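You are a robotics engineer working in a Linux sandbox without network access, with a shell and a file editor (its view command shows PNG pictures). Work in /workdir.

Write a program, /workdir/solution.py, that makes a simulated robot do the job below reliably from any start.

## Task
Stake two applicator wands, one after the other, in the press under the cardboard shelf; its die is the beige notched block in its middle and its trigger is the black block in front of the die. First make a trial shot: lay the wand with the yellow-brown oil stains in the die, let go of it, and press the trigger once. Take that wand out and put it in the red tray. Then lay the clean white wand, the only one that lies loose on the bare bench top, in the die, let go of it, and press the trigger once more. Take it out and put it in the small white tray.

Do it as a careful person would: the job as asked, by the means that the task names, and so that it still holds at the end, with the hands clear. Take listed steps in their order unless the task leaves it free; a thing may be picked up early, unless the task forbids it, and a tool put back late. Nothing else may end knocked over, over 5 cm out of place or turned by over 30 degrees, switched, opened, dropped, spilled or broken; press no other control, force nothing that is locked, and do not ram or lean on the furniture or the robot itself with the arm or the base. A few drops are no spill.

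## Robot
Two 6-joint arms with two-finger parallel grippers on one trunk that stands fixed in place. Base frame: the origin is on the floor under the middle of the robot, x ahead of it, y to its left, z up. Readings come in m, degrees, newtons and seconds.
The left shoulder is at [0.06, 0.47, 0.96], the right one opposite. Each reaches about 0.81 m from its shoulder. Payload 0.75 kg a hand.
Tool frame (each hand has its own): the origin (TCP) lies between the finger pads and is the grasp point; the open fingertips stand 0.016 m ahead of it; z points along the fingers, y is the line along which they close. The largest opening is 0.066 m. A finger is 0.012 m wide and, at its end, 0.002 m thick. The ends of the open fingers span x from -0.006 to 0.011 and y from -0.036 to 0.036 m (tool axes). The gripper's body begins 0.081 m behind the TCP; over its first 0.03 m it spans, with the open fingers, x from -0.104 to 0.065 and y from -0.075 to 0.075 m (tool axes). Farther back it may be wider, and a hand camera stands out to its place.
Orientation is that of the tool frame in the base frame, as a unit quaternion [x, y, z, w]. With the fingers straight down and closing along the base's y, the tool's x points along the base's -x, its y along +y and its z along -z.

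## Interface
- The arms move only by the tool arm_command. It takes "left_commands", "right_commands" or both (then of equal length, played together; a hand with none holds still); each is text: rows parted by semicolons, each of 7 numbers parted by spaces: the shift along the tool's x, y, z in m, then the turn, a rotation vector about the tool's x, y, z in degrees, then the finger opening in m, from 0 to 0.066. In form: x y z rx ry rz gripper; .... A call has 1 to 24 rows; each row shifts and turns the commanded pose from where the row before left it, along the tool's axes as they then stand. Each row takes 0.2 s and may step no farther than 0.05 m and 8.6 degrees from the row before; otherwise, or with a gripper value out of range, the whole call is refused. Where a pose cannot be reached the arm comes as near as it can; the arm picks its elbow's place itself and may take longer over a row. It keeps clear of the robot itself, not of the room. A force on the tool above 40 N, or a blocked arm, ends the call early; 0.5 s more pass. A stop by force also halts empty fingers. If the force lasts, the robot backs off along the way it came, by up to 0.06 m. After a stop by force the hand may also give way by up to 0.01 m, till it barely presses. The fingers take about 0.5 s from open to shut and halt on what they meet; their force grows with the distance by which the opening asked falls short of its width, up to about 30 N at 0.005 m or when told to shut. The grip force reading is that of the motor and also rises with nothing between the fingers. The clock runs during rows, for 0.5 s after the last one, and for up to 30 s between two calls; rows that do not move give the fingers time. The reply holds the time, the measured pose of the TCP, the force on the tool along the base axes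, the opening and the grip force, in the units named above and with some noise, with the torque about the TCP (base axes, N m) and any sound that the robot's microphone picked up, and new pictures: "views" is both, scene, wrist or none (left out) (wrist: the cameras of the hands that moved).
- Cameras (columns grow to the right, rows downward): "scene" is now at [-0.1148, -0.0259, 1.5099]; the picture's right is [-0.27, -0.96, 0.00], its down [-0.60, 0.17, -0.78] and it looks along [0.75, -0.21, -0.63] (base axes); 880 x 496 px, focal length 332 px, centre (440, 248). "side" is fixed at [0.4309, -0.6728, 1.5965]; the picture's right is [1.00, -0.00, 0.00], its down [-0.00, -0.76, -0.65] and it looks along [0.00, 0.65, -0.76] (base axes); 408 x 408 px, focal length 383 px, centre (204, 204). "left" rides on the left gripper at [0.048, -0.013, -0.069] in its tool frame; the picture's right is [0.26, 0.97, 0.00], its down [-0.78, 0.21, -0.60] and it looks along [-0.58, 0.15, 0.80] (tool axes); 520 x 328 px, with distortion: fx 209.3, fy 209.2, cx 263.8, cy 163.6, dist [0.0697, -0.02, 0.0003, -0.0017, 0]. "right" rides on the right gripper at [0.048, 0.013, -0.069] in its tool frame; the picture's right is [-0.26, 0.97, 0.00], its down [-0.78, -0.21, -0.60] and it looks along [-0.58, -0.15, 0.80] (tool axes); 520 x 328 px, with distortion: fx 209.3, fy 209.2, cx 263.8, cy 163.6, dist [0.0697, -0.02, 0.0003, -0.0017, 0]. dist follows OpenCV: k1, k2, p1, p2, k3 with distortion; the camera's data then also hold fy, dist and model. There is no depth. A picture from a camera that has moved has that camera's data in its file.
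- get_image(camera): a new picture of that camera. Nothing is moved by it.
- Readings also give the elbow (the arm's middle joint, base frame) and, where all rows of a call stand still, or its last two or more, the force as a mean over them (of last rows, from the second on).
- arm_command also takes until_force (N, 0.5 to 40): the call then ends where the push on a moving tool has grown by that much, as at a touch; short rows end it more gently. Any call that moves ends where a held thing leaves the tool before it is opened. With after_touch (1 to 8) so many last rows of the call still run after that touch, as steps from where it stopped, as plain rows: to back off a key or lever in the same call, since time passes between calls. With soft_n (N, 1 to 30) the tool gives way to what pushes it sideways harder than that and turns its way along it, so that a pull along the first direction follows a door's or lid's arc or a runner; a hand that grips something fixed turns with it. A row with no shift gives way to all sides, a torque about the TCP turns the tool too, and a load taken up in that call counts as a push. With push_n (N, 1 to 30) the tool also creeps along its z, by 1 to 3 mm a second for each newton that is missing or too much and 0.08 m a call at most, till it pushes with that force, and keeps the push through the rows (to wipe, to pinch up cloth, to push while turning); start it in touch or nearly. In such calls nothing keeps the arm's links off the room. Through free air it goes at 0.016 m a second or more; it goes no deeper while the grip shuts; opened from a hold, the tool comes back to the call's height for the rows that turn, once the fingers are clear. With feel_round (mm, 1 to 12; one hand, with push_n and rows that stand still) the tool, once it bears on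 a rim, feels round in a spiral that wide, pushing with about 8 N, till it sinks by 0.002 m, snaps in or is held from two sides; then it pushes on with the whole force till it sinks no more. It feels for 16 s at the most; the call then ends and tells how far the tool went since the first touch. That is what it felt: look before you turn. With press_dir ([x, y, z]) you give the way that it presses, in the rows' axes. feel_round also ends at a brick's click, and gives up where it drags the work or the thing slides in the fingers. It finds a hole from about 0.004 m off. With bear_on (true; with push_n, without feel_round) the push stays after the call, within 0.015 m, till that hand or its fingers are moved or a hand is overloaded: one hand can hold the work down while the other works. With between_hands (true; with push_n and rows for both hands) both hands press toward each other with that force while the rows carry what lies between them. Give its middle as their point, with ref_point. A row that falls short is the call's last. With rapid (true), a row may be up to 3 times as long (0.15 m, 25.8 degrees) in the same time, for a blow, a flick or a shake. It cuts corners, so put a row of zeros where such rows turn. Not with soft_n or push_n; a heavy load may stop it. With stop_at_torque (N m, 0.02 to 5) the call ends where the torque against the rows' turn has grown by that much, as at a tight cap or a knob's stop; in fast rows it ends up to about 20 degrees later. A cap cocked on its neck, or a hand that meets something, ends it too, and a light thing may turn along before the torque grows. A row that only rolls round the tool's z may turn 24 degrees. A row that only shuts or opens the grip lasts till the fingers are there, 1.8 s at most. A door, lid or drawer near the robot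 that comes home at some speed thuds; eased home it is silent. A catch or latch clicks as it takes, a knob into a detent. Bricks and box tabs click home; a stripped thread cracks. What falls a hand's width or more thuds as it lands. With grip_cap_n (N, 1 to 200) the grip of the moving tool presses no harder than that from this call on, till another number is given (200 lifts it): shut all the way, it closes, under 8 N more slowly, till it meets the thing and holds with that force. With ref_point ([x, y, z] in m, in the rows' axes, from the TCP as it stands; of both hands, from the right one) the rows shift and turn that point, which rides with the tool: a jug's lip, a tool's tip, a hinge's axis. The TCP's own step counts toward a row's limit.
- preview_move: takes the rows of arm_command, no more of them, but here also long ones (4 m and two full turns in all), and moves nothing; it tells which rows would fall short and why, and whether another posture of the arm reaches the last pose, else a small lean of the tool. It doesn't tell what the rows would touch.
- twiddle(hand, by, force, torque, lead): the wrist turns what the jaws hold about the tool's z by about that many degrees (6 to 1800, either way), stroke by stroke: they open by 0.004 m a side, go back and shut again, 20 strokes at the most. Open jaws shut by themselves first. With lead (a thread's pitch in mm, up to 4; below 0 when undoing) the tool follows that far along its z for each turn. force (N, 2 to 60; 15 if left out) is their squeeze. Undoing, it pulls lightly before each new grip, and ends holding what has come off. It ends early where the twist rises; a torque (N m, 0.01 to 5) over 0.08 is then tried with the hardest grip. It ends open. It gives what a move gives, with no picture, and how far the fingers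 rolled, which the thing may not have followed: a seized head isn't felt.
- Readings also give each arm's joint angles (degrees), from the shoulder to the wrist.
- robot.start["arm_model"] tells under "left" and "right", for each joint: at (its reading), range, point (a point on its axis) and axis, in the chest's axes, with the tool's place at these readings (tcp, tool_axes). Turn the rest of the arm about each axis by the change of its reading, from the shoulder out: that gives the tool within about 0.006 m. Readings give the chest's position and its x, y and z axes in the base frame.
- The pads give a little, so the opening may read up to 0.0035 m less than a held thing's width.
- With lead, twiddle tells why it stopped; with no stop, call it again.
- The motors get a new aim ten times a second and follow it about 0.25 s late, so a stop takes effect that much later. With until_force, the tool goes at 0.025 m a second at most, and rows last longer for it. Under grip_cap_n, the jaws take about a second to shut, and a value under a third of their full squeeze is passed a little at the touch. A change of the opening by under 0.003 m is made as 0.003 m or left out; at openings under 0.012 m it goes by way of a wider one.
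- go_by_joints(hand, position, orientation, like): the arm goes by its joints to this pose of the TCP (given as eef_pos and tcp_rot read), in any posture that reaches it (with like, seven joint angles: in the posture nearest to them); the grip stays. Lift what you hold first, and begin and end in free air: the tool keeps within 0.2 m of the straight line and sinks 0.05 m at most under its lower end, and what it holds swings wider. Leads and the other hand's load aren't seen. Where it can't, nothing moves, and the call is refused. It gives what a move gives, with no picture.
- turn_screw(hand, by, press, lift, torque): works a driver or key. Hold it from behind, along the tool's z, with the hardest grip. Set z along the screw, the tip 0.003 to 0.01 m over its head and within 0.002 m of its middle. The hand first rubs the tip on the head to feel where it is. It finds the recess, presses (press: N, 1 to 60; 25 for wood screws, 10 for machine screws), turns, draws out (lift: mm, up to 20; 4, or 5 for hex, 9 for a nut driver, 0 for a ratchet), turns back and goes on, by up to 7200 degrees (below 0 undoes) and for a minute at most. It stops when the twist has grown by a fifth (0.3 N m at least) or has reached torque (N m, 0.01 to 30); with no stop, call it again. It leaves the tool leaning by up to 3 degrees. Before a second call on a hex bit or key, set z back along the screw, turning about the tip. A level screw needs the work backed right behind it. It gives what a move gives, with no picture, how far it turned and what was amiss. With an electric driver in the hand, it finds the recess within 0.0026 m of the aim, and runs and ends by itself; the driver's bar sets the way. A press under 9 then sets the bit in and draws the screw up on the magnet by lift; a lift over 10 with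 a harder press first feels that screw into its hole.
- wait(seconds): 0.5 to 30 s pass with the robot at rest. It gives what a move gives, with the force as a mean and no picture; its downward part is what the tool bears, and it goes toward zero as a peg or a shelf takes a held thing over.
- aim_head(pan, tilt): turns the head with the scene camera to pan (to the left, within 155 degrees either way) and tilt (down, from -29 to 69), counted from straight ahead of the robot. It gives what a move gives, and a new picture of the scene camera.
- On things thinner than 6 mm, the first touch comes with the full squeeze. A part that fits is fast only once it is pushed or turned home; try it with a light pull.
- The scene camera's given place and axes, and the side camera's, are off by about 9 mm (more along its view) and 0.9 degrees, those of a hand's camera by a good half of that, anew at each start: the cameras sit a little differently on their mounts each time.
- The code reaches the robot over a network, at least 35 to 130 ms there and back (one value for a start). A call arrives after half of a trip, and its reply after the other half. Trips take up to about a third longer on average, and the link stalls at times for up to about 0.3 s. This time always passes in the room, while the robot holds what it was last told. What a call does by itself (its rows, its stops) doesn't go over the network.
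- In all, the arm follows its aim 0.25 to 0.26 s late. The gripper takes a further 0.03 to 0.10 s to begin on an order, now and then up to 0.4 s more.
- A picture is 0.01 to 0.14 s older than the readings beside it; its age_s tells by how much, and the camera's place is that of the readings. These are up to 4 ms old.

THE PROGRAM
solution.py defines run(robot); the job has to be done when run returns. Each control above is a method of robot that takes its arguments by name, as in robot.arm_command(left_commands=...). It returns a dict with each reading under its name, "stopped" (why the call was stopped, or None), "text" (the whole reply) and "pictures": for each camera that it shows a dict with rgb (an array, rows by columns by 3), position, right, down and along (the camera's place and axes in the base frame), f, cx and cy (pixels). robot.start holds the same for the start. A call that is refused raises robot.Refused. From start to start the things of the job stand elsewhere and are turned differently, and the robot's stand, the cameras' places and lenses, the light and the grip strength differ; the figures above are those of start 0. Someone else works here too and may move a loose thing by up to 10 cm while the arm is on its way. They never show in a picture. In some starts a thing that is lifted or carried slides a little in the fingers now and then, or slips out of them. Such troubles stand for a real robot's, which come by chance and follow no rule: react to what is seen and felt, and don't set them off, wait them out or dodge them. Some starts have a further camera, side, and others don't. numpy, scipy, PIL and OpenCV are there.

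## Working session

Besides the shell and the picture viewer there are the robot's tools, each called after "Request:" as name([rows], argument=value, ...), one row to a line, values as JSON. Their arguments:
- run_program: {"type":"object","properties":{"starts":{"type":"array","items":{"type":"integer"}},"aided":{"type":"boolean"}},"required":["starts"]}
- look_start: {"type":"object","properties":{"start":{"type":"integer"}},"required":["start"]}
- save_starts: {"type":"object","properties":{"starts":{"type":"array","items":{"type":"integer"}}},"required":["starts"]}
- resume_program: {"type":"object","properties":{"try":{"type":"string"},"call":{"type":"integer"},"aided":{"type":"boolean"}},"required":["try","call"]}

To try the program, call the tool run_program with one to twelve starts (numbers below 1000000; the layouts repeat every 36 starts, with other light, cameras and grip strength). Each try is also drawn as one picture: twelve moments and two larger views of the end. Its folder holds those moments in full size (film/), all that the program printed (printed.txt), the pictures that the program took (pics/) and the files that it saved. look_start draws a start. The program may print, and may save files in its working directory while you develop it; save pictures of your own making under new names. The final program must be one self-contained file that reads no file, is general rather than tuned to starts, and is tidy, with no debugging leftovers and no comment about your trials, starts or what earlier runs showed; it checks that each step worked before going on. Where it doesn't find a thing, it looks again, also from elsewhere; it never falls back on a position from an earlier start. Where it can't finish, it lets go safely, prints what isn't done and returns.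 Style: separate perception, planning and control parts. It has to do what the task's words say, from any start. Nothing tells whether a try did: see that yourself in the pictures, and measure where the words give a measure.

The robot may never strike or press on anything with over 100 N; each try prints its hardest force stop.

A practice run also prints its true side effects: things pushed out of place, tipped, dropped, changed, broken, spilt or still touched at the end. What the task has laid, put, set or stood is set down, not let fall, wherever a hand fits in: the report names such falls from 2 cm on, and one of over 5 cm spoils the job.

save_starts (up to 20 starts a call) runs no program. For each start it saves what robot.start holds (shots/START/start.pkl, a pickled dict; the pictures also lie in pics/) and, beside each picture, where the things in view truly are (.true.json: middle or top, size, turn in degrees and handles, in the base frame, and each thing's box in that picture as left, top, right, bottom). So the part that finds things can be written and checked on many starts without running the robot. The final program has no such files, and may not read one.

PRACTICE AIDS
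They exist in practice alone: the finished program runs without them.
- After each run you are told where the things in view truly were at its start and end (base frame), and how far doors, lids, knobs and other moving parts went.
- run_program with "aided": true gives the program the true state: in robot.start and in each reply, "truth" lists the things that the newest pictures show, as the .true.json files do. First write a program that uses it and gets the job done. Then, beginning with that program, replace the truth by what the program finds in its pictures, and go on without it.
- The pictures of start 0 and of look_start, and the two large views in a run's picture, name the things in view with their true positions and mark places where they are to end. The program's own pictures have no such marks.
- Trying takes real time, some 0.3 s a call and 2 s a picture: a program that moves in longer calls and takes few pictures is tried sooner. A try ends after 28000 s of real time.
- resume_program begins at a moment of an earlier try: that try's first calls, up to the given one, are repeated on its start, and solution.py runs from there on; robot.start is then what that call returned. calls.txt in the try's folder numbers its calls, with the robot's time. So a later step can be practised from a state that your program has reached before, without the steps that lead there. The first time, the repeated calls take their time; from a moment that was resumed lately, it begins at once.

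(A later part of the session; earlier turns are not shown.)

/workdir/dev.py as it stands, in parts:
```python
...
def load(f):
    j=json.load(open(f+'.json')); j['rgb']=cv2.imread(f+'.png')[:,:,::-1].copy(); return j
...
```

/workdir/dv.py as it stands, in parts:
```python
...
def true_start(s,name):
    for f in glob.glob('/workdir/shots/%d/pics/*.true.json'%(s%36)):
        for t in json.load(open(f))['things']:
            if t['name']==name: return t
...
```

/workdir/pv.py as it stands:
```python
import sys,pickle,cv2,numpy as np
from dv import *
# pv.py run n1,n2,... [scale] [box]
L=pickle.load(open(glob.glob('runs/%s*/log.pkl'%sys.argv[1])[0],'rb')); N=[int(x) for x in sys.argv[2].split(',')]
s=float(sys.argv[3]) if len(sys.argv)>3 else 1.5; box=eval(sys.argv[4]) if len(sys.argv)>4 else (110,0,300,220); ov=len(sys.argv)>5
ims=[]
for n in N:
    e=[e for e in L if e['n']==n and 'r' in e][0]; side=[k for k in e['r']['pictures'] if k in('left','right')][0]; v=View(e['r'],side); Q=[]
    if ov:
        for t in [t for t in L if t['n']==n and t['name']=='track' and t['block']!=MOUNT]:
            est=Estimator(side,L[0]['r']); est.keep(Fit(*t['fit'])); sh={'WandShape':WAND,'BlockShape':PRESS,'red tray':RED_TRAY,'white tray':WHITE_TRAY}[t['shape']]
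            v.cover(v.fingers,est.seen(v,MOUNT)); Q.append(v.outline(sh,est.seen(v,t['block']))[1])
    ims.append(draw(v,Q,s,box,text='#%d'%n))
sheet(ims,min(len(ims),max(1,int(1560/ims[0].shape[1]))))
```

View /workdir/start0/pics/000_scene.png

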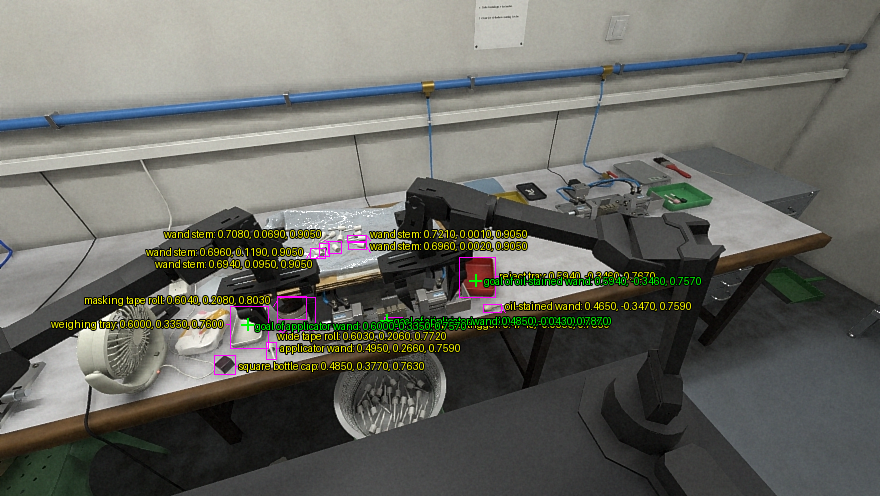

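```bash
cd /workdir; ls runs; cat runs/011*/printed.txt | cut -c1-220 | head -230
```

```text
003_start4
004_start0
005_start0
006_start0
007_start0
007_start11
007_start4
008_start0
009_start121
009_start122
009_start123
009_start124
009_start127
009_start139
010_start1
011_start1
012_start1
013_start1
014_start1
015_start1
== right find_press #2
   #7 travel ([-40.  -0. 125.] y-0 p35 r6) err [2.4 0.5 3.9]
   #8 press q0.69 tool ([-37.6   0.4 128.9] y0 p36 r6)
   #9 travel ([-30. -50. 105.] y-0 p35 r6) err [ 3.1  0.3 -1.5]
   #10 press q0.70 tool ([-26.9 -49.3 103.1] y0 p35 r6)
== right find_tray #10
   #11 travel ([  40. -390.  200.] y-15 p38 r0) err [-2.8  1.6  2.7]
   #12 lying q0.47 ([ 166.4 -435.    -0.7] h171.4 d0.1)
== right find_wand #12
   #13 travel ([ -40. -310.  130.] y-5 p35 r0) err [4.7 0.  4.4]
   #14 lying q0.67 ([ -14.  -285.8    8.5] h-91.8 d0.2) err [ 5.5  1.2 -0.5] dh -2 tilt 90 intool [-59.8 -23.8 115. ]
== right grasp #14
   #15 travel ([ -13.8 -280.5   64.7] y-92 p10 r0) err [-1.   2.8  0.3]
   #16 lying q0.62 ([ -18.3 -288.2    8.8] h-90.2 d0.2) err [ 1.7 -1.2 -0.2] dh -0 tilt 90 intool [ 1.   1.9 54.1]
   #17 move ([ -18.2 -282.9   38. ] y-90 p10 r-0) err [ 2.1  1.6  1.   0.4 -0.4  1. ]
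   #18 lying q0.61 ([ -18.7 -288.7    9. ] h-90.2 d0.6) err [ 1.2 -1.7 -0.2] dh -0 tilt 90 intool [ 2.   2.1 29.5]
   #19 move ([ -18.7 -283.4   25.1] y-90 p10 r0) err [ 1.   1.2  0.5  0.2 -0.2 -0.2]
   #20 lying q0.56 ([ -18.6 -288.7    8.9] h-90.2 d0.7) err [ 1.3 -1.7 -0.3] dh -0 tilt 90 intool [ 3.3  0.8 17.6]
   #21 move ([ -18.6 -283.4   20.1] y-90 p10 r0) err [ 0.7  0.1  0.5  0.2 -0.2 -0.3]
   #22 lying q0.58 ([ -18.6 -288.7    8.9] h-90.2 d0.8) err [ 1.4 -1.7 -0.3] dh -0 tilt 90 intool [ 3.2  0.6 12.3]
   #23 fingers 0 -> 17.4 force 9.7
   #24 move ([ -18.5 -284.5   64.1] y-90 p10 r0) err [-0.7  0.9 -2.5 -0.6 -0.2 -0.1]
   #25 held q0.82 ([ -18.9 -287.9   52. ] h-90.2 d0.0) err [ 2.1 -0.9  1. ] dh -1 tilt 90 intool [ 2.5  0.1 11.2]
== right lower #25
   #26 travel ([ -19.2 -298.8   67.1] y-15 p10 r0) err [1.6 3.2 3. ]
   #28 move ([ -19.2 -298.8   30.1] y-15 p10 r0) err [1.  1.3 0.1 0.6 0.5 0.2]
   #32 move ([ -19.2 -298.8   22.1] y-15 p10 r0) err [-2.2  0.2 -0.8 -0.  -0.2  0.1]
   #33 held q0.63 ([ -16.7 -299.6   11.3] h-15.0 d-0.1) err [ 2.8 -0.   1.4] dh -1 tilt 90 intool [ 2.4  0.1 11.4]
== right release #33
   #34 fingers 28 -> 28.5 force 0.1
   #35 move ([ -20.7 -298.5   67.2] y-15 p10 r0) err [-0.8  1.3 -1.7  0.4 -0.4  0.3]
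   #36 fingers 66 -> 66.0 force 0.1
== right grasp #36
   #37 travel ([ -24.4 -297.6   63.7] y-15 p30 r0) err [4.1 3.2 3.2]
   #38 lying q0.58 ([ -13.7 -292.9    8.6] h-15.8 d-0.1) err [3.7 0.5 0.7] dh -163 tilt 96 intool [-25.7  -2.9  54.4]
   #40 move ([ -21.4 -290.7   36.3] y-16 p30 r0) err [1.2 2.2 1.  0.4 0.  0.2]
   #41 lying q0.52 ([ -13.3 -292.6    8.4] h-15.7 d-0.3) err [4.1 0.8 0.5] dh -163 tilt 96 intool [-8.9  2.7 29.5]
   #42 move ([ -21.  -290.5   23.1] y-16 p30 r0) err [ 0.1  1.3  0.3  0.3 -0.1 -0.1]
   #43 lying q0.50 ([ -13.2 -292.4    8.2] h-15.7 d-0.7) err [4.2 1.  0.4] dh -163 tilt 96 intool [-1.1  1.5 17.9]
   #47 move ([ -20.9 -290.2   17.9] y-16 p30 r-0) err [ 1.1  0.2  0.8  0.4 -0.3 -0.1]
   #48 lying q0.54 ([ -13.1 -292.1    8.1] h-15.8 d-1.0) err [4.2 1.3 0.4] dh -163 tilt 96 intool [ 0.5  0.4 13.2]
   #49 fingers 0 -> 17.7 force 10.4
   #50 move ([ -20.2 -291.8   64.2] y-16 p29 r0) err [-3.3  2.3 -1.9  0.  -0.7 -0.3]
   #51 held q0.60 ([ -17.9 -290.9   50.2] h-15.5 d1.5) err [ 3.5  0.5 -1.2] dh -159 tilt 97 intool [ 0.7 -0.4 12.6]
== right lay_in_die #51
   #52 travel ([-23.6  -0.4 104.5] y0 p29 r0) err [0.2 0.4 0.1]
   #53 held q0.57 ([-17.2   0.5  92.6] h-0.5 d0.8) err [ 0.8  0.3 -1.7] dh -161 tilt 97 intool [ 0.6 -0.5 12.2]
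   #53 press q0.64 tool ([-24.5  -0.2 101. ] y0 p29 r-0)
   #55 move ([-23.3  -0.6  81.2] y1 p28 r0) err [ 0.9 -0.3  0.1  0.1  0.1  0.3]
   #56 held q0.63 ([-13.3  -0.5  70.9] h-0.5 d1.4) err [ 2.7  0.4 -3.5] dh -158 tilt 97 intool [ 3.2 -0.6 13.2]
   #56 press q0.63 tool ([-22.2  -1.   81.2] y0 p28 r0)
   #59 move ([-26.   -0.7  68.9] y1 p28 r0) err [-0.   0.5  0.7 -0.3 -0.2 -0.1]
   #60 held q0.56 ([-17.    0.7  59.8] h-0.1 d1.8) err [ 3.   0.7 -3.8] dh -159 tilt 98 intool [ 3.3 -0.7 13. ]
   #60 press q0.65 tool ([-25.8  -0.1  69.7] y1 p28 r-0)
   #62 move ([-26.   -0.8  58.7] y1 p28 r0) err [ 0.6  0.4 -0.1  0.2  0.2 -0.1]
   #63 held q0.68 ([-16.5   0.5  48.5] h0.2 d1.5) err [ 2.5  0.5 -4. ] dh -164 tilt 95 intool [ 3.2 -0.8 12.9]
   #63 press q0.62 tool ([-25.5  -0.3  58.2] y1 p28 r0)
== right release #63
   #64 fingers 28 -> 28.5 force 0.0
   #65 move ([-25.9  -0.5 102.7] y1 p29 r0) err [-0.9 -0.5 -6.4 -0.5 -0.6 -0.3]
   #66 fingers 66 -> 66.0 force 0.1
   #67 press q0.71 tool ([-26.4  -0.5  97.8] y1 p28 r-0)
   #67 lying q0.58 ([-18.1  -0.4  45.4] h0.5 d1.0) err [ 1.9 -0.3 -0.9] dh 179 tilt 90 intool [-17.3  -0.2  50.1]
== right press_trigger #67
   #68 travel ([-17.8 -25.   96.2] y-0 p30 r4) err [1.7 1.7 3. ]
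   #69 press q0.65 tool ([-16.2 -23.9  99.3] y0 p30 r4)
   #70 fingers 0 -> 0.0 force 14.7
   #72 move ([-17.8 -25.   66.2] y-0 p30 r4) err [-0.   0.6  0.1  0.5  0.2 -0.1]
   #73 press q0.63 tool ([-17.4 -24.5  66.1] y0 p30 r5)
   #77 move ([-17.8 -25.   56.2] y-0 p30 r4) err [-0.1  2.   1.9 -0.4 -0.2  0.2]
press 3 [-0.3  2.6  7. ] [-6.3, -9.7, 4.0] [] [-0.0]
press 1 [-0.4  2.4  5.2] [-5.3, -7.8, 4.9] [] [-0.0]
press -1 [-0.2  2.6  3.7] [-4.5, -5.2, 5.6] [] [-0.0]
press -3 [-0.2  2.5  1.7] [-4.5, -6.6, 5.1] [] [-0.0]
press -5 [-0.   2.6  0.2] [-5.4, -7.5, 6.3] [] [0.0001]
press -7 [ 0.6  3.2 -0.1] [-2.5, -1.9, 6.4] [] [0.0005]
   #84 !! None heard: click
press -9 [ 0.6  3.2 -1.9] [-4.4, -4.2, 7.7] ['heard: click'] [0.0021]
press -11 [ 0.7  3.7 -2.8] [-3.5, -4.8, 7.8] [] [0.003]
   #86 move ([-17.1 -21.3  93.4] y-0 p30 r4) err [-0.6 -1.9 -5.2 -0.6 -0.2 -0.3]
   #87 fingers 66 -> 65.7 force 0.2
== right grasp #87
   #88 travel ([-26.1  -0.5 100.1] y0 p30 r0) err [ 0.1 -0.9  2. ]
   #89 press q0.69 tool ([-26.2  -1.4 102.3] y0 p30 r-0)
   #89 lying q0.61 ([-18.1   0.8  45.5] h-0.3 d0.7) err [ 0.9  0.7 -0.7] dh 180 tilt 90 intool [-21.4  -2.2  53.2]
   #90 move ([-26.1   0.8  73.2] y-0 p30 r0) err [ 1.7  1.5  1.4  0.2  0.4 -0. ]
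   #91 press q0.64 tool ([-24.    2.3  74.6] y-0 p30 r0)
   #91 lying q0.59 ([-18.    0.6  46. ] h-0.1 d0.9) err [ 1.   0.6 -0.3] dh 180 tilt 90 intool [-9.3  1.8 27.7]
   #93 move ([-26.    0.6  60.7] y-0 p30 r0) err [ 0.4 -0.7 -0.3 -0.2  0.2  0.1]
   #94 press q0.65 tool ([-25.7  -0.   60.3] y-0 p30 r-0)
   #94 lying q0.56 ([-18.    0.5  46.2] h-0.1 d1.1) err [ 1.   0.5 -0.2] dh 180 tilt 90 intool [-0.5 -0.6 16.1]
   #95 move ([-26.    0.5  55.9] y-0 p30 r0) err [-0.5 -0.3 -0.1 -0.3 -0.2 -0. ]
   #96 press q0.66 tool ([-26.5  -0.2  54.7] y-0 p30 r-0)
   #96 lying q0.58 ([-18.    0.4  46.3] h-0.1 d1.3) err [ 1.   0.4 -0. ] dh 180 tilt 90 intool [ 3.2 -0.7 11.5]
   #97 fingers 0 -> 17.4 force 12.1
   #98 move ([-26.6  -0.1  98.7] y-0 p30 r-0) err [-1.3 -1.8 -6.3 -0.8 -0.6 -0.1]
   #99 held q0.77 ([-18.9  -1.8  85.6] h-0.2 d0.8) err [2.1 0.1 1.4] dh -178 tilt 91 intool [ 4.1  0.2 10.8]
== right lay_in_tray #99
== right lower #99
   #101 travel ([ 137.9 -430.4   66.8] y-9 p30 r-0) err [-1.1  2.7 -0.2]
   #102 move ([ 137.9 -430.4   29.8] y-9 p30 r-0) err [ 0.3  2.3  1.5  0.4 -0.1  0.1]
   #103 move ([ 137.9 -430.4   21.8] y-9 p30 r-0) err [-0.5  0.2 -0.6 -0.1 -0.2 -0.2]
   #104 held q0.85 ([ 146.3 -431.7   14.2] h-8.5 d0.5) err [ 4.1 -1.2  1.1] dh -179 tilt 90 intool [ 4.1  0.1 10.7]
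== right release #104
   #105 fingers 28 -> 28.2 force 0.1
   #106 move ([ 138.3 -430.7   66.5] y-9 p30 r-0) err [-2.2  2.5 -5.5  0.8 -0.8  0.5]
   #107 fingers 66 -> 66.0 force 0.0
== right withdraw #108
   #109 travel ([-150. -300.  250.] y-10 p20 r-0) err [-0.1 -1.1  4.4]
== left find_press #109
   #114 travel ([-40.   0. 125.] y-0 p35 r-6) err [-0.2  0.6 -0.7]
   #115 press q0.68 tool ([-41.3   1.7 123.5] y-0 p35 r-6)
   #116 travel ([-30.  50. 105.] y-0 p35 r-6) err [-0.  -0.8 -1.4]
   #117 press q0.70 tool ([-30.5  49.4 103.3] y0 p35 r-6)
== left find_tray #117
   #118 travel ([ 40. 390. 200.] y15 p38 r0) err [-2.5 -0.9  2.3]
   #119 lying q1.00 ([113.7 378.    0.1] h0.2 d0.0)
== left find_wand #119
   #120 travel ([-40. 310. 130.] y5 p35 r0) err [0.9 0.6 4.6]
   #121 lying q0.94 ([ 25.8 313.    8.8] h-160.7 d0.2) err [-0.3 -1.6 -0.3] dh 0 tilt 90 intool [-21.8   2.  140.8]
== left grasp #121
   #122 travel ([ 18.2 310.4  63.5] y19 p30 r0) err [-3.9  1.  -3.5]
   #123 lying q0.87 ([ 25.8 313.3   8.5] h-160.7 d-0.0) err [-0.3 -1.3 -0.4] dh 0 tilt 90 intool [-16.1   1.7  51.3]
   #124 move ([ 18.2 310.7  36.2] y19 p30 r0) err [ 0.3  0.2  0.2  0.1  0.1 -0.3]
   #125 lying q0.72 ([ 25.4 313.6   8.6] h-160.6 d0.3) err [-0.6 -1.  -0.5] dh 0 tilt 90 intool [-7.5 -0.2 27.2]
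   #127 move ([ 17.8 310.9  23.3] y19 p30 r0) err [ 0.7 -0.5 -0.1 -0.7  0.1  0.1]
   #128 lying q0.51 ([ 24.9 314.    8.7] h-160.6 d0.8) err [-1.1 -0.6 -0.5] dh 0 tilt 90 intool [ 0.4 -0.5 15. ]
   #132 move ([ 17.4 311.3  18.4] y19 p30 r0) err [-1.3 -1.2 -0.8 -0.1 -0.6  0.1]
   #133 lying q0.43 ([ 24.6 314.2   8.8] h-160.6 d1.1) err [-1.4 -0.5 -0.6] dh 0 tilt 90 intool [ 5.  -0.5 11.7]
   #134 fingers 0 -> 17.4 force 10.1
   #135 move ([ 14.7 309.9  61.1] y19 p29 r0) err [-0.5 -0.6  2.  -0.2 -0.2 -0.1]
   #136 held q0.88 ([ 23.5 312.7  56.4] h-161.2 d-0.8) err [-0.6 -0.8  1.7] dh -0 tilt 90 intool [ 5.2 -0.1 10.9]
== left lower #136
   #138 travel ([-24.2 319.   69.2] y-151 p10 r4) err [-2.9  0.5  1.8]
   #139 move ([-24.2 319.   32.2] y-151 p10 r4) err [ 1.7 -1.6  1.8  0.5  0.3  0.3]
   #140 move ([-24.2 319.   24.2] y-151 p10 r4) err [ 0.3 -0.7 -1.2  0.   0.1 -0.3]
   #141 held q0.77 ([-30.1 314.3  13.8] h30.2 d-19.6) err [-0.2 -0.7  2.5] dh 50 tilt 70 intool [ 5.5 -0.1 10.6]
== left release #141
   #142 fingers 28 -> 28.5 force 0.0
   #143 move ([-24.4 318.7  67.8] y-151 p10 r4) err [-0.9 -0.5  0.2 -0.1  0.3  0.4]
   #144 fingers 66 -> 66.0 force 0.1
== left grasp #144
   #146 travel ([-37.  310.2  63.7] y30 p30 r0) err [-1.  -2.   4.1]
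   #147 lying q0.76 ([-25.9 316.5   8.9] h28.7 d-0.4) err [-1.  -1.4 -0. ] dh -0 tilt 90 intool [-16.   -1.9  59.2]
   #148 move ([-33.  312.6  36.6] y29 p30 r0) err [ 1.2  0.9 -0.6  0.   0.1 -0.1]
   #149 lying q0.78 ([-25.8 316.9   9. ] h28.9 d-0.3) err [-0.9 -0.9  0.1] dh -0 tilt 90 intool [-6.6  0.3 26. ]
   #150 move ([-32.8 313.1  23.7] y29 p30 r0) err [-0.8  0.6  1.2  0.2  0.1  0.3]
   #151 lying q0.82 ([-25.9 317.    9. ] h28.9 d-0.0) err [-1.  -0.8  0. ] dh -0 tilt 90 intool [-0.5  1.  17.6]
   #155 move ([-32.9 313.2  18.7] y29 p30 r0) err [-0.1 -0.1  0.1  0.2 -0.2 -0. ]
   #156 lying q0.60 ([-25.9 317.1   9.1] h28.9 d0.2) err [-1.1 -0.7  0. ] dh -0 tilt 90 intool [ 2.3 -0.2 12.2]
   #157 fingers 0 -> 17.4 force 10.1
   #158 move ([-31.9 311.8  63.7] y29 p30 r0) err [-0.6 -0.4  3.6 -0.  -0.3 -0.2]
   #159 held q0.65 ([-25.9 315.2  58.3] h29.8 d0.4) err [-0.2 -0.4  1.2] dh -1 tilt 90 intool [ 1.5 -0.4 12.1]
== left lay_in_die #159
   #160 travel ([-24.1  -0.3 103.7] y-1 p29 r-0) err [0.3 0.1 0.9]
   #161 held q0.75 ([-16.3   0.2  95.5] h-0.1 d1.6) err [1.6 0.2 0. ] dh -5 tilt 92 intool [ 1.5 -0.3 11.9]
   #161 press q0.69 tool ([-23.3   0.2 106.1] y-1 p29 r0)
   #162 move ([-24.   -0.2  80.5] y-1 p29 r-0) err [ 0.5  0.6 -0.   0.1 -0.1  0.3]
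   #163 held q0.86 ([-16.6   0.6  70.5] h-0.1 d1.7) err [ 1.4 -0.4  1. ] dh -5 tilt 92 intool [ 1.6 -0.2 11.7]
   #163 press q0.65 tool ([-23.6   0.3  80. ] y-1 p29 r0)
   #167 move ([-24.   -0.1  68.3] y-1 p29 r-0) err [-0.3  0.7 -4.1 -0.  -0.1  0.3]
   #168 held q0.85 ([-17.4   0.9  55.2] h-0.6 d1.7) err [ 1.6 -0.3  1.7] dh -6 tilt 92 intool [ 1.6 -0.3 11.3]
   #168 press q0.62 tool ([-24.3   0.6  64.5] y-1 p29 r0)
   #172 move ([-23.9  -0.2  57.8] y-1 p29 r-0) err [-1.4 -0.5 -0.4  0.2 -0.1  0.1]
   #173 held q0.67 ([-18.7  -0.5  48.7] h0.4 d1.9) err [1.3 0.6 2.2] dh -4 tilt 91 intool [ 1.8 -0.3 10.9]
   #173 press q0.66 tool ([-25.3  -0.7  57.5] y-1 p29 r0)
== left release #173
   #174 fingers 28 -> 28.5 force 0.0
   #175 move ([-26.9  -0.1  97.7] y-1 p29 r0) err [-0.   0.5 -1.3  0.2 -0.   0.1]
   #176 fingers 66 -> 66.0 force 0.1
   #177 press q0.69 tool ([-27.1  -0.1  99.1] y-1 p29 r0)
   #177 lying q0.63 ([-18.2  -0.7  45.6] h-0.2 d0.8) err [ 1.8  0.2 -0.6] dh -0 tilt 90 intool [-17.8   1.   51.3]
== left withdraw #177
   #178 travel ([-150.  300.  250.] y10 p20 r0) err [-0.9  1.2  8.9]
== right press_trigger #178
   #179 travel ([-17.8 -25.   96.2] y-0 p30 r4) err [-2.4  1.4  3.9]
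   #180 press q0.67 tool ([-20.5 -23.2  98.9] y0 p30 r4)
   #181 fingers 0 -> 0.0 force 2.7
   #182 move ([-17.8 -25.   66.2] y-0 p30 r4) err [-0.5 -0.2  0.4 -0.2 -0.   0.1]
   #183 press q0.64 tool ([-18.  -25.2  66.4] y-0 p30 r4)
   #184 move ([-17.8 -25.   56.2] y-0 p30 r4) err [ 0.8 -0.1  0.4 -0.3  0.3  0.2]
press 3 [ 1.1 -0.   3.4] [0.0, 1.9, 5.0] [] [-0.0]
press 1 [ 0.5 -0.8 -0.2] [-4.6, -4.7, 6.0] [] [0.0002]
   #187 !! None heard: click
press -1 [ 0.8 -0.4 -2.1] [-7.9, -10.1, 6.7] ['heard: click'] [0.0022]
press -3 [ 1.2 -0.2 -2.1] [-1.5, -1.0, 6.1] [] [0.0023]
press -5 [ 1.2 -0.2 -3.1] [-6.2, -6.0, 7.7] [] [0.003]
press -7 [ 1.5  0.  -3.2] [-6.1, -6.7, 9.8] [] [0.003]
press -9 [ 2.1  0.6 -3.5] [-4.9, -3.3, 12.1] [] [0.003]
press -11 [ 2.4  0.8 -3.6] [-5.5, -4.7, 14.2] [] [0.003]
   #193 move ([-15.4 -24.2  92.5] y-0 p31 r4) err [-1.  -2.  -5.2 -0.6 -0.7  0.1]
   #194 fingers 66 -> 65.7 force 0.1
== right withdraw #194
   #195 travel ([-150. -300.  250.] y-10 p20 r-0) err [-2.1 -0.1  5.3]
== left grasp #195
   #196 travel ([-26.2  -0.7 100.3] y-0 p30 r0) err [-0.9  1.6  0.9]
   #197 press q0.63 tool ([-27.2   0.7 101.2] y-0 p30 r0)
   #197 lying q0.25 FAIL ([-18.2  -0.7  45.6] h-0.2 d-0.0) err [-8.2  0.2  5.6] dh -69 tilt 122 intool [-19.8   1.8  52.7]
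Traceback (most recent call last):
  File "solution.py", line 1126, in run
    try: _run(_Proxy(robot))
         ~~~~^^^^^^^^^^^^^^^
  File "solution.py", line 1065, in run
    hand.grasp(wand, hand.planner.die_holds()[0], True)
    ~~~~~~~~~~^^^^^^^^^^^^^^^^^^^^^^^^^^^^^^^^^^^^^^^^^
  File "solution.py", line 1099, in g
    out = f(self, *a, **k)
  File "solution.py", line 964, in grasp
    wand = self.see_wand(20 * MM, at_die)
  File "solution.py", line 951, in see_wand
    raise Setback("the wand is not where it was")
<run_path>.Setback: the wand is not where it was

calls 197 cpu 42
```

```bash
cd /workdir; python3 pv.py 011 67,177,63,173,183,197 2.5 "(160,20,200,170)"; ls runs/012*/ runs/013*/ runs/014*/; cat runs/012*/printed.txt | cut -c1-250 | head -60; cat exp1.py exp2.py
```

```text
runs/012_start1/:
calls.txt
film
film.png
printed.txt
solution.py

runs/013_start1/:
calls.txt
film
film.png
log.pkl
pics
printed.txt
solution.py

runs/014_start1/:
calls.txt
film
film.png
log.pkl
pics
printed.txt
solution.py
start ([0.482, -0.044, 0.796], 90.0, 90) ([0.517, -0.044, 0.796], 88.0, 89) [-0.0, -0.0] []
down ([0.319, 0.003, 0.489], -43.0, 52) None [0.003, 0.006] ['heard: click, thud, thud']
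up ([0.318, -0.021, 0.472], 1.0, 109) None [-0.0, -0.0] []
import numpy as np
from scipy.spatial.transform import Rotation
def show(r,tag):
    T={}
    for t in r.get('truth',[]): T.setdefault(t['name'],t)
    f=lambda n:(T[n]['centre'],T[n].get('yaw'),T[n].get('tilt')) if n in T else None
    print(tag,f('applicator wand'),f('flocked tip'),[t['now'] for t in r['truth'] if 'now' in t and ('pin' in t['name'] or 'trig' in t['name'])],[l for l in r['text'].split('\n') if 'heard' in l])
def run(robot):
    R=Rotation.from_quat(robot.start['right_tcp_rot']).as_matrix()
    def go(dz,n,hold=0):
        d=R.T@[0,0,dz/n]; return robot.arm_command(right_commands='; '.join(['%f %f %f 0 0 0 0'%tuple(d)]*n+['0 0 0 0 0 0 0']*hold))
    show(robot.start,'start')
    show(go(-0.013,N,2),'down')
    show(go(0.04,3,1),'up')
N=1
def _run(robot):
    right,left=restore(robot); h=right
    corner=shift(-FINGER_SPAN[0],0,-FINGER_END); at=lambda x,y,z:frame(attitude(0,30*DEG,4*DEG),(x*MM,y*MM,z*MM))@corner
    h.move(at(-11,-24,65),.003); h.move(at(-48,0,65),.003); h.move(at(-48,0,42),.001)
    for x in range(-41,-30):
        h.move(at(x,0,42),.003); show(h.arm.reply,'push %d'%x)
        t=[t for t in h.arm.reply['truth'] if t['name']=='applicator wand'][0]
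        if t['centre'][0]-_S['org'][0]>-.0005: break
    h.move(at(-48,0,42),.003); h.move(at(-48,0,65),.003); h.move(at(-11,-24,65),.003); h.move(at(-11,-24,42),.001); h.look()
    for k in range(3):
        show(h.arm.reply,'before')
        h.arm.play([shift(z=-.013)@h.arm.command]*3); show(h.arm.reply,'down')
        h.move(at(-11,-24,60),.01); show(h.arm.reply,'up'); h.move(at(-11,-24,42),.001)
```

View /workdir/tmp/m1.png

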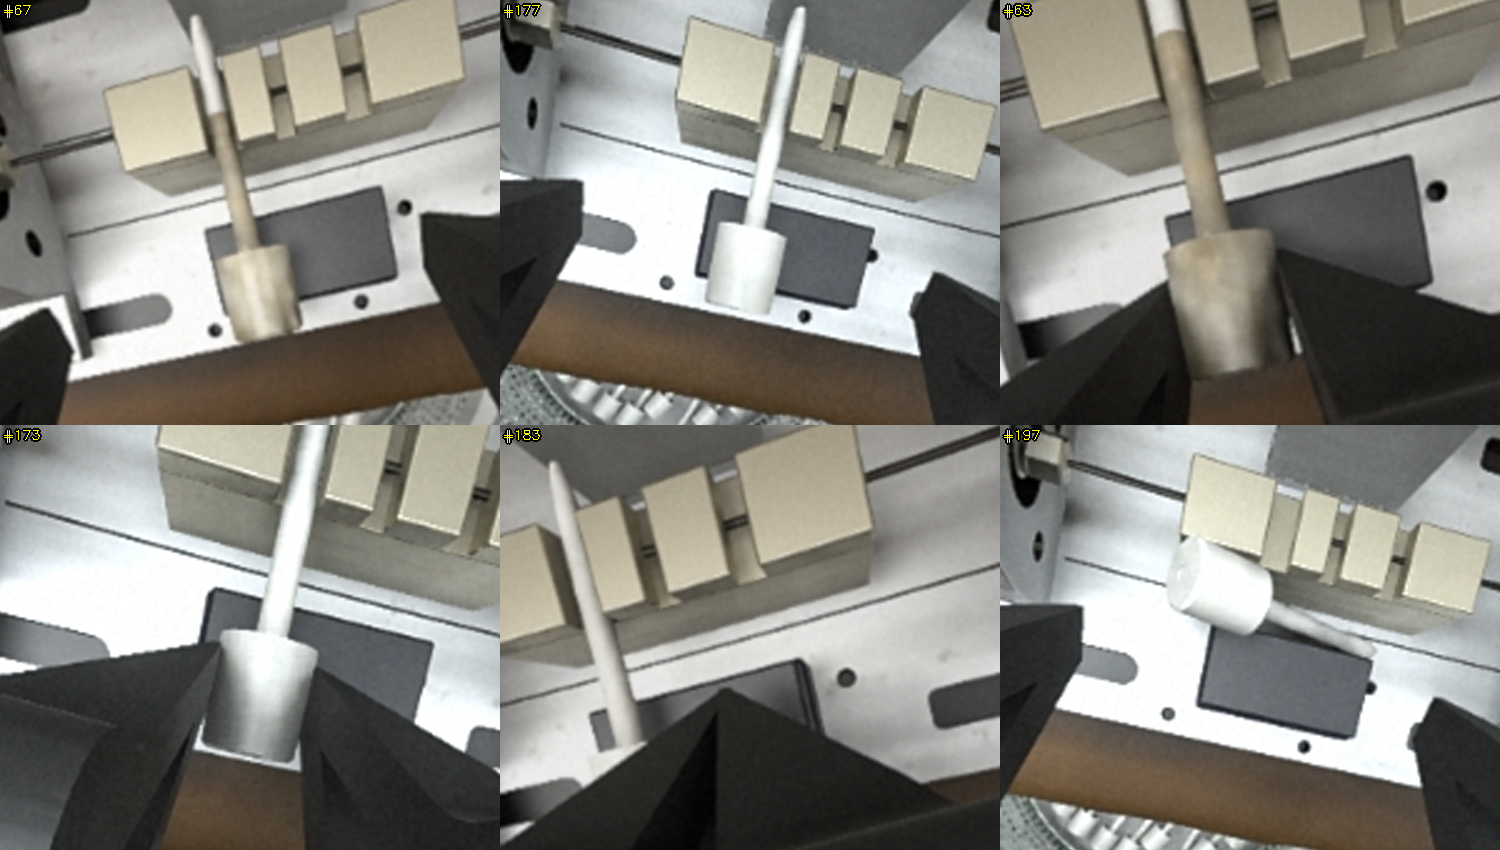

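```bash
cd /workdir; cat > t8.py <<'E'
from dv import *
L=pickle.load(open(glob.glob('runs/%s*/log.pkl'%sys.argv[1])[0],'rb'))
org=np.array(true_start(int(glob.glob('runs/%s*'%sys.argv[1])[0].split('start')[1]),'middle press die')['top'])-[0,0,.037]
for e in L:
    if 'r' in e and e['n'] in eval(sys.argv[2]) and e['r'].get('pictures'):
        T=[t for t in e['r'].get('truth',[]) if t['name'] in('oil-stained wand','applicator wand','flocked tip')]
        print(e['n'],[(t['name'][:4],((np.array(t['centre'])-org)*1000).round().astype(int).tolist(),t.get('yaw'),t.get('tilt')) for t in T])
        if e['n']==38: print(T)
E
python3 t8.py 011 "list(range(14,100))+list(range(140,180))"; cat runs/015*/printed.txt | cut -c1-200 | tail -25; cat runs/013*/printed.txt runs/014*/printed.txt | grep '>>' | cut -c1-200
```

```text
14 [('oil-', [-20, -304, 9], 0.0, 90), ('appl', [10, 309, 9], -71.0, 90), ('floc', [-20, -339, 9], 0.0, 90), ('floc', [-24, 298, 9], -71.0, 90)]
16 [('oil-', [-20, -304, 9], 0.0, 90), ('appl', [10, 309, 9], -71.0, 90), ('floc', [-20, -339, 9], 0.0, 90), ('floc', [-24, 298, 9], -71.0, 90)]
18 [('oil-', [-20, -304, 9], 0.0, 90), ('appl', [10, 309, 9], -71.0, 90), ('floc', [-20, -339, 9], 0.0, 90), ('floc', [-24, 298, 9], -71.0, 90)]
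20 [('oil-', [-20, -304, 9], 0.0, 90), ('appl', [10, 309, 9], -71.0, 90), ('floc', [-20, -339, 9], 0.0, 90), ('floc', [-24, 298, 9], -71.0, 90)]
22 [('oil-', [-20, -304, 9], 0.0, 90), ('appl', [10, 309, 9], -71.0, 90), ('floc', [-20, -339, 9], 0.0, 90), ('floc', [-24, 298, 9], -71.0, 90)]
25 [('oil-', [-21, -304, 51], 1.0, 90), ('appl', [10, 309, 9], -71.0, 90), ('floc', [-21, -339, 51], 1.0, 90), ('floc', [-24, 298, 9], -71.0, 90)]
33 [('oil-', [-3, -304, 10], 76.0, 90), ('appl', [10, 309, 9], -71.0, 90), ('floc', [30, -313, 10], 76.0, 90), ('floc', [-24, 298, 9], -71.0, 90)]
38 [('oil-', [-1, -298, 8], -123.0, 96), ('appl', [10, 309, 9], -71.0, 90), ('floc', [33, -307, 4], -123.0, 96), ('floc', [-24, 298, 9], -71.0, 90)]
[{'name': 'oil-stained wand', 'centre': [0.484, -0.341, 0.758], 'size': [0.018, 0.018, 0.054], 'yaw': -123.0, 'tilt': 96, 'foot_top_z': [0.744, 0.772]}, {'name': 'applicator wand', 'centre': [0.495, 0.266, 0.759], 'size': [0.018, 0.018, 0.054], 'yaw': -71.0, 'tilt': 90, 'foot_top_z': [0.747, 0.77]}, {'name': 'flocked tip', 'centre': [0.518, -0.35, 0.754], 'size': [0.006, 0.005, 0.028], 'yaw': -123.0, 'tilt': 96, 'foot_top_z': [0.749, 0.759]}, {'name': 'flocked tip', 'centre': [0.461, 0.255, 0.759], 'size': [0.006, 0.005, 0.028], 'yaw': -71.0, 'tilt': 90, 'foot_top_z': [0.755, 0.762]}]
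41 [('oil-', [-1, -298, 8], -123.0, 96), ('appl', [10, 309, 9], -71.0, 90), ('floc', [33, -307, 4], -123.0, 96), ('floc', [-24, 298, 9], -71.0, 90)]
43 [('oil-', [-1, -298, 8], -123.0, 96), ('appl', [10, 309, 9], -71.0, 90), ('floc', [33, -307, 4], -123.0, 96), ('floc', [-24, 298, 9], -71.0, 90)]
48 [('oil-', [-1, -298, 8], -123.0, 96), ('appl', [10, 309, 9], -71.0, 90), ('floc', [33, -307, 4], -123.0, 96), ('floc', [-24, 298, 9], -71.0, 90)]
51 [('oil-', [-5, -296, 51], -126.0, 97), ('appl', [10, 309, 9], -71.0, 90), ('floc', [29, -305, 46], -126.0, 97), ('floc', [-24, 298, 9], -71.0, 90)]
53 [('oil-', [-1, 0, 94], -110.0, 97), ('appl', [10, 309, 9], -71.0, 90), ('floc', [33, 0, 90], -110.0, 97)]
56 [('oil-', [1, -1, 74], -112.0, 97), ('appl', [10, 309, 9], -71.0, 90), ('floc', [36, -1, 70], -112.0, 97)]
60 [('oil-', [-3, 0, 63], -111.0, 98), ('appl', [10, 309, 9], -71.0, 90), ('floc', [32, 0, 58], -111.0, 98)]
63 [('oil-', [-2, 0, 52], -106.0, 95), ('appl', [10, 309, 9], -71.0, 90), ('floc', [32, 0, 49], -110.0, 95)]
67 [('oil-', [-3, 0, 46], -89.0, 90), ('appl', [10, 309, 9], -71.0, 90), ('floc', [32, 0, 46], -88.0, 89)]
69 [('oil-', [-3, 0, 46], -89.0, 90), ('appl', [10, 309, 9], -71.0, 90), ('floc', [32, 0, 46], -88.0, 89)]
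73 [('oil-', [-3, 0, 46], -89.0, 90), ('appl', [10, 309, 9], -71.0, 90), ('floc', [32, 0, 46], -88.0, 89)]
89 [('oil-', [-2, 0, 46], -90.0, 90), ('appl', [10, 309, 9], -71.0, 90), ('floc', [33, 0, 46], -81.0, 89)]
91 [('oil-', [-2, 0, 46], -90.0, 90), ('appl', [10, 309, 9], -71.0, 90), ('floc', [33, 0, 46], -81.0, 89)]
94 [('oil-', [-2, 0, 46], -90.0, 90), ('appl', [10, 309, 9], -71.0, 90), ('floc', [33, 0, 46], -81.0, 89)]
96 [('oil-', [-2, 0, 46], -90.0, 90), ('appl', [10, 309, 9], -71.0, 90), ('floc', [33, 0, 46], -81.0, 89)]
99 [('oil-', [-4, -2, 84], -92.0, 91), ('appl', [10, 309, 9], -71.0, 90), ('floc', [31, -2, 84], -91.0, 90)]
141 [('oil-', [160, -433, 13], -99.0, 90), ('appl', [-16, 323, 17], 70.0, 70), ('floc', [13, 339, 29], 70.0, 70)]
147 [('oil-', [160, -433, 13], -99.0, 90), ('appl', [-10, 326, 9], 119.0, 90), ('floc', [21, 343, 9], 119.0, 90)]
149 [('oil-', [160, -433, 13], -99.0, 90), ('appl', [-10, 326, 9], 119.0, 90), ('floc', [21, 343, 9], 119.0, 90)]
151 [('oil-', [160, -433, 13], -99.0, 90), ('appl', [-10, 326, 9], 119.0, 90), ('floc', [21, 343, 9], 119.0, 90)]
156 [('oil-', [160, -433, 13], -99.0, 90), ('appl', [-10, 326, 9], 119.0, 90), ('floc', [21, 343, 9], 119.0, 90)]
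159 [('oil-', [160, -433, 13], -99.0, 90), ('appl', [-11, 324, 57], 121.0, 90), ('floc', [20, 341, 57], 121.0, 90)]
161 [('oil-', [160, -433, 13], -99.0, 90), ('appl', [-1, 0, 95], 95.0, 92), ('floc', [34, 1, 94], 95.0, 92)]
163 [('oil-', [160, -433, 13], -99.0, 90), ('appl', [-1, 1, 69], 95.0, 92), ('floc', [34, 0, 68], 95.0, 92)]
168 [('oil-', [160, -433, 13], -99.0, 90), ('appl', [-2, 1, 53], 95.0, 92), ('floc', [33, 0, 52], 92.0, 91)]
173 [('oil-', [160, -433, 13], -99.0, 90), ('appl', [-3, -1, 46], 94.0, 91), ('floc', [32, -1, 46], 90.0, 90)]
177 [('oil-', [160, -433, 13], -99.0, 90), ('appl', [-3, -1, 46], 90.0, 90), ('floc', [32, -1, 46], 88.0, 89)]
   #748 !! None stops so far: 4, the hardest at 40 N
   #749 !! None stops so far: 4, the hardest at 40 N
   #750 !! None stops so far: 4, the hardest at 40 N
   #751 !! None stops so far: 4, the hardest at 40 N
   #752 !! None stops so far: 4, the hardest at 40 N
   #753 !! None stops so far: 4, the hardest at 40 N
('far', 'A') n [4. 4. 1. 4. 1.] first [4.3 5.5 0.8 1.7 0.4] last [4.6 1.6 0.8 3.9 0.4] low -7.1 rot 0.3
('far', 'B') n [4. 4. 2. 4. 4.] first [2.7 3.6 3.3 1.9 3.4] last [2.1 4.3 0.6 1.4 1.8] low -6.1 rot 1.0
('far', 'C') n [4. 1. 4. 4. 4.] first [4.7 1.  3.1 3.6 3.2] last [5.4 1.  0.9 3.2 2.6] low -5.2 rot 0.6
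('far', 'D') n [4. 3. 4. 3. 2.] first [1.2 5.9 3.2 4.3 5.3] last [3.5 0.7 1.7 0.5 1. ] low -6.0 rot 0.6
('far', 'E') n [1. 4. 4. 1. 4.] first [0.8 1.6 1.6 1.  4.3] last [0.8 2.4 1.8 1.  1.7] low -2.4 rot 1.2
('mid', 'A') n [1. 4. 4. 1. 4.] first [0.6 5.  2.7 0.8 4.7] last [0.6 1.2 1.9 0.8 1.3] low -3.4 rot 0.6
('mid', 'B') n [4. 4. 4. 2. 2.] first [ 1.5  1.4  1.3 10.   3.5] last [0.7 1.1 0.9 0.8 0.7] low -1.7 rot 0.3
('mid', 'C') n [4. 4. 4. 4. 1.] first [1.2 1.  1.3 1.3 0.9] last [3.  2.8 1.4 2.9 0.9] low -3.3 rot 0.5
('mid', 'D') n [4. 4. 4. 4. 2.] first [9.4 1.3 5.7 2.5 1.7] last [1.4 0.7 0.7 0.7 0.4] low -2.5 rot 0.9
('mid', 'E') n [4. 3. 4. 4. 3.] first [4.7 3.6 6.8 1.9 1.9] last [1.7 0.9 1.4 3.  0.9] low -3.5 rot 1.3
('bench', 'A') n [4. 3. 4. 4. 3.] first [2.5 2.3 1.7 3.5 2.6] last [3.7 0.7 2.5 3.2 0.7] low -2.4 rot 0.9
('bench', 'B') n [4. 2. 1. 4. 1.] first [2.2 1.4 0.9 2.2 0.6] last [5.1 0.8 0.9 2.  0.6] low -2.0 rot 0.8
('bench', 'C') n [4. 4. 3. 2. 1.] first [3.3 1.4 1.2 4.2 0.8] last [2.7 2.7 0.8 0.4 0.8] low -2.7 rot 0.5
('bench', 'D') n [2. 4. 1. 1. 4.] first [1.  1.9 0.3 0.7 1.7] last [1.  4.1 0.3 0.7 3.1] low -1.6 rot 1.1
('bench', 'E') n [1. 1. 4. 4. 4.] first [0.4 0.7 1.3 1.6 2.2] last [0.4 0.7 0.9 1.2 2.8] low -1.3 rot 3.0
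calls 753 cpu 3



>> push -41 [([-3, -1, 46], 90)] [([32, -1, 46], 89)] [-0.0, -0.0, -0.0] []
>> push -40 [([-3, -1, 46], 90)] [([32, -1, 46], 89)] [-0.0, -0.0, -0.0] []
>> push -39 [([-3, -1, 46], 90)] [([32, -1, 46], 89)] [-0.0, -0.0, -0.0] []
>> push -38 [([-2, -1, 46], 90)] [([33, 0, 46], 89)] [-0.0, -0.0, -0.0] []
>> push -37 [([-2, -1, 46], 90)] [([33, 0, 46], 89)] [-0.0, -0.0, -0.0] []
>> push -36 [([1, 0, 46], 90)] [([36, 0, 46], 89)] [-0.0, -0.0, -0.0] []
>> before [([1, 0, 46], 90)] [([36, 0, 46], 89)] [-0.0, -0.0, -0.0] []
>> down [([1, 0, 45], 87)] [([36, 0, 47], 87)] [0.003, 0.0049, 0.0049] ['heard: click']
>> up [([1, 0, 45], 88)] [([36, 0, 47], 88)] [0.0012, 0.0049, 0.005] []
>> before [([1, 0, 46], 90)] [([36, 0, 46], 90)] [-0.0, -0.0, -0.0] []
>> down [([0, 0, 45], 86)] [([35, 0, 48], 86)] [0.003, 0.0049, 0.0049] ['heard: click']
>> up [([0, 0, 45], 87)] [([35, 0, 47], 87)] [0.0016, 0.0049, 0.0049] []
>> before [([1, 0, 46], 90)] [([36, 0, 46], 90)] [-0.0, -0.0, -0.0] []
>> down [([0, 0, 45], 87)] [([35, 0, 47], 87)] [0.003, 0.0049, 0.0049] ['heard: click']
>> up [([0, 0, 46], 90)] [([35, 0, 46], 90)] [-0.0, -0.0, -0.0] []
```

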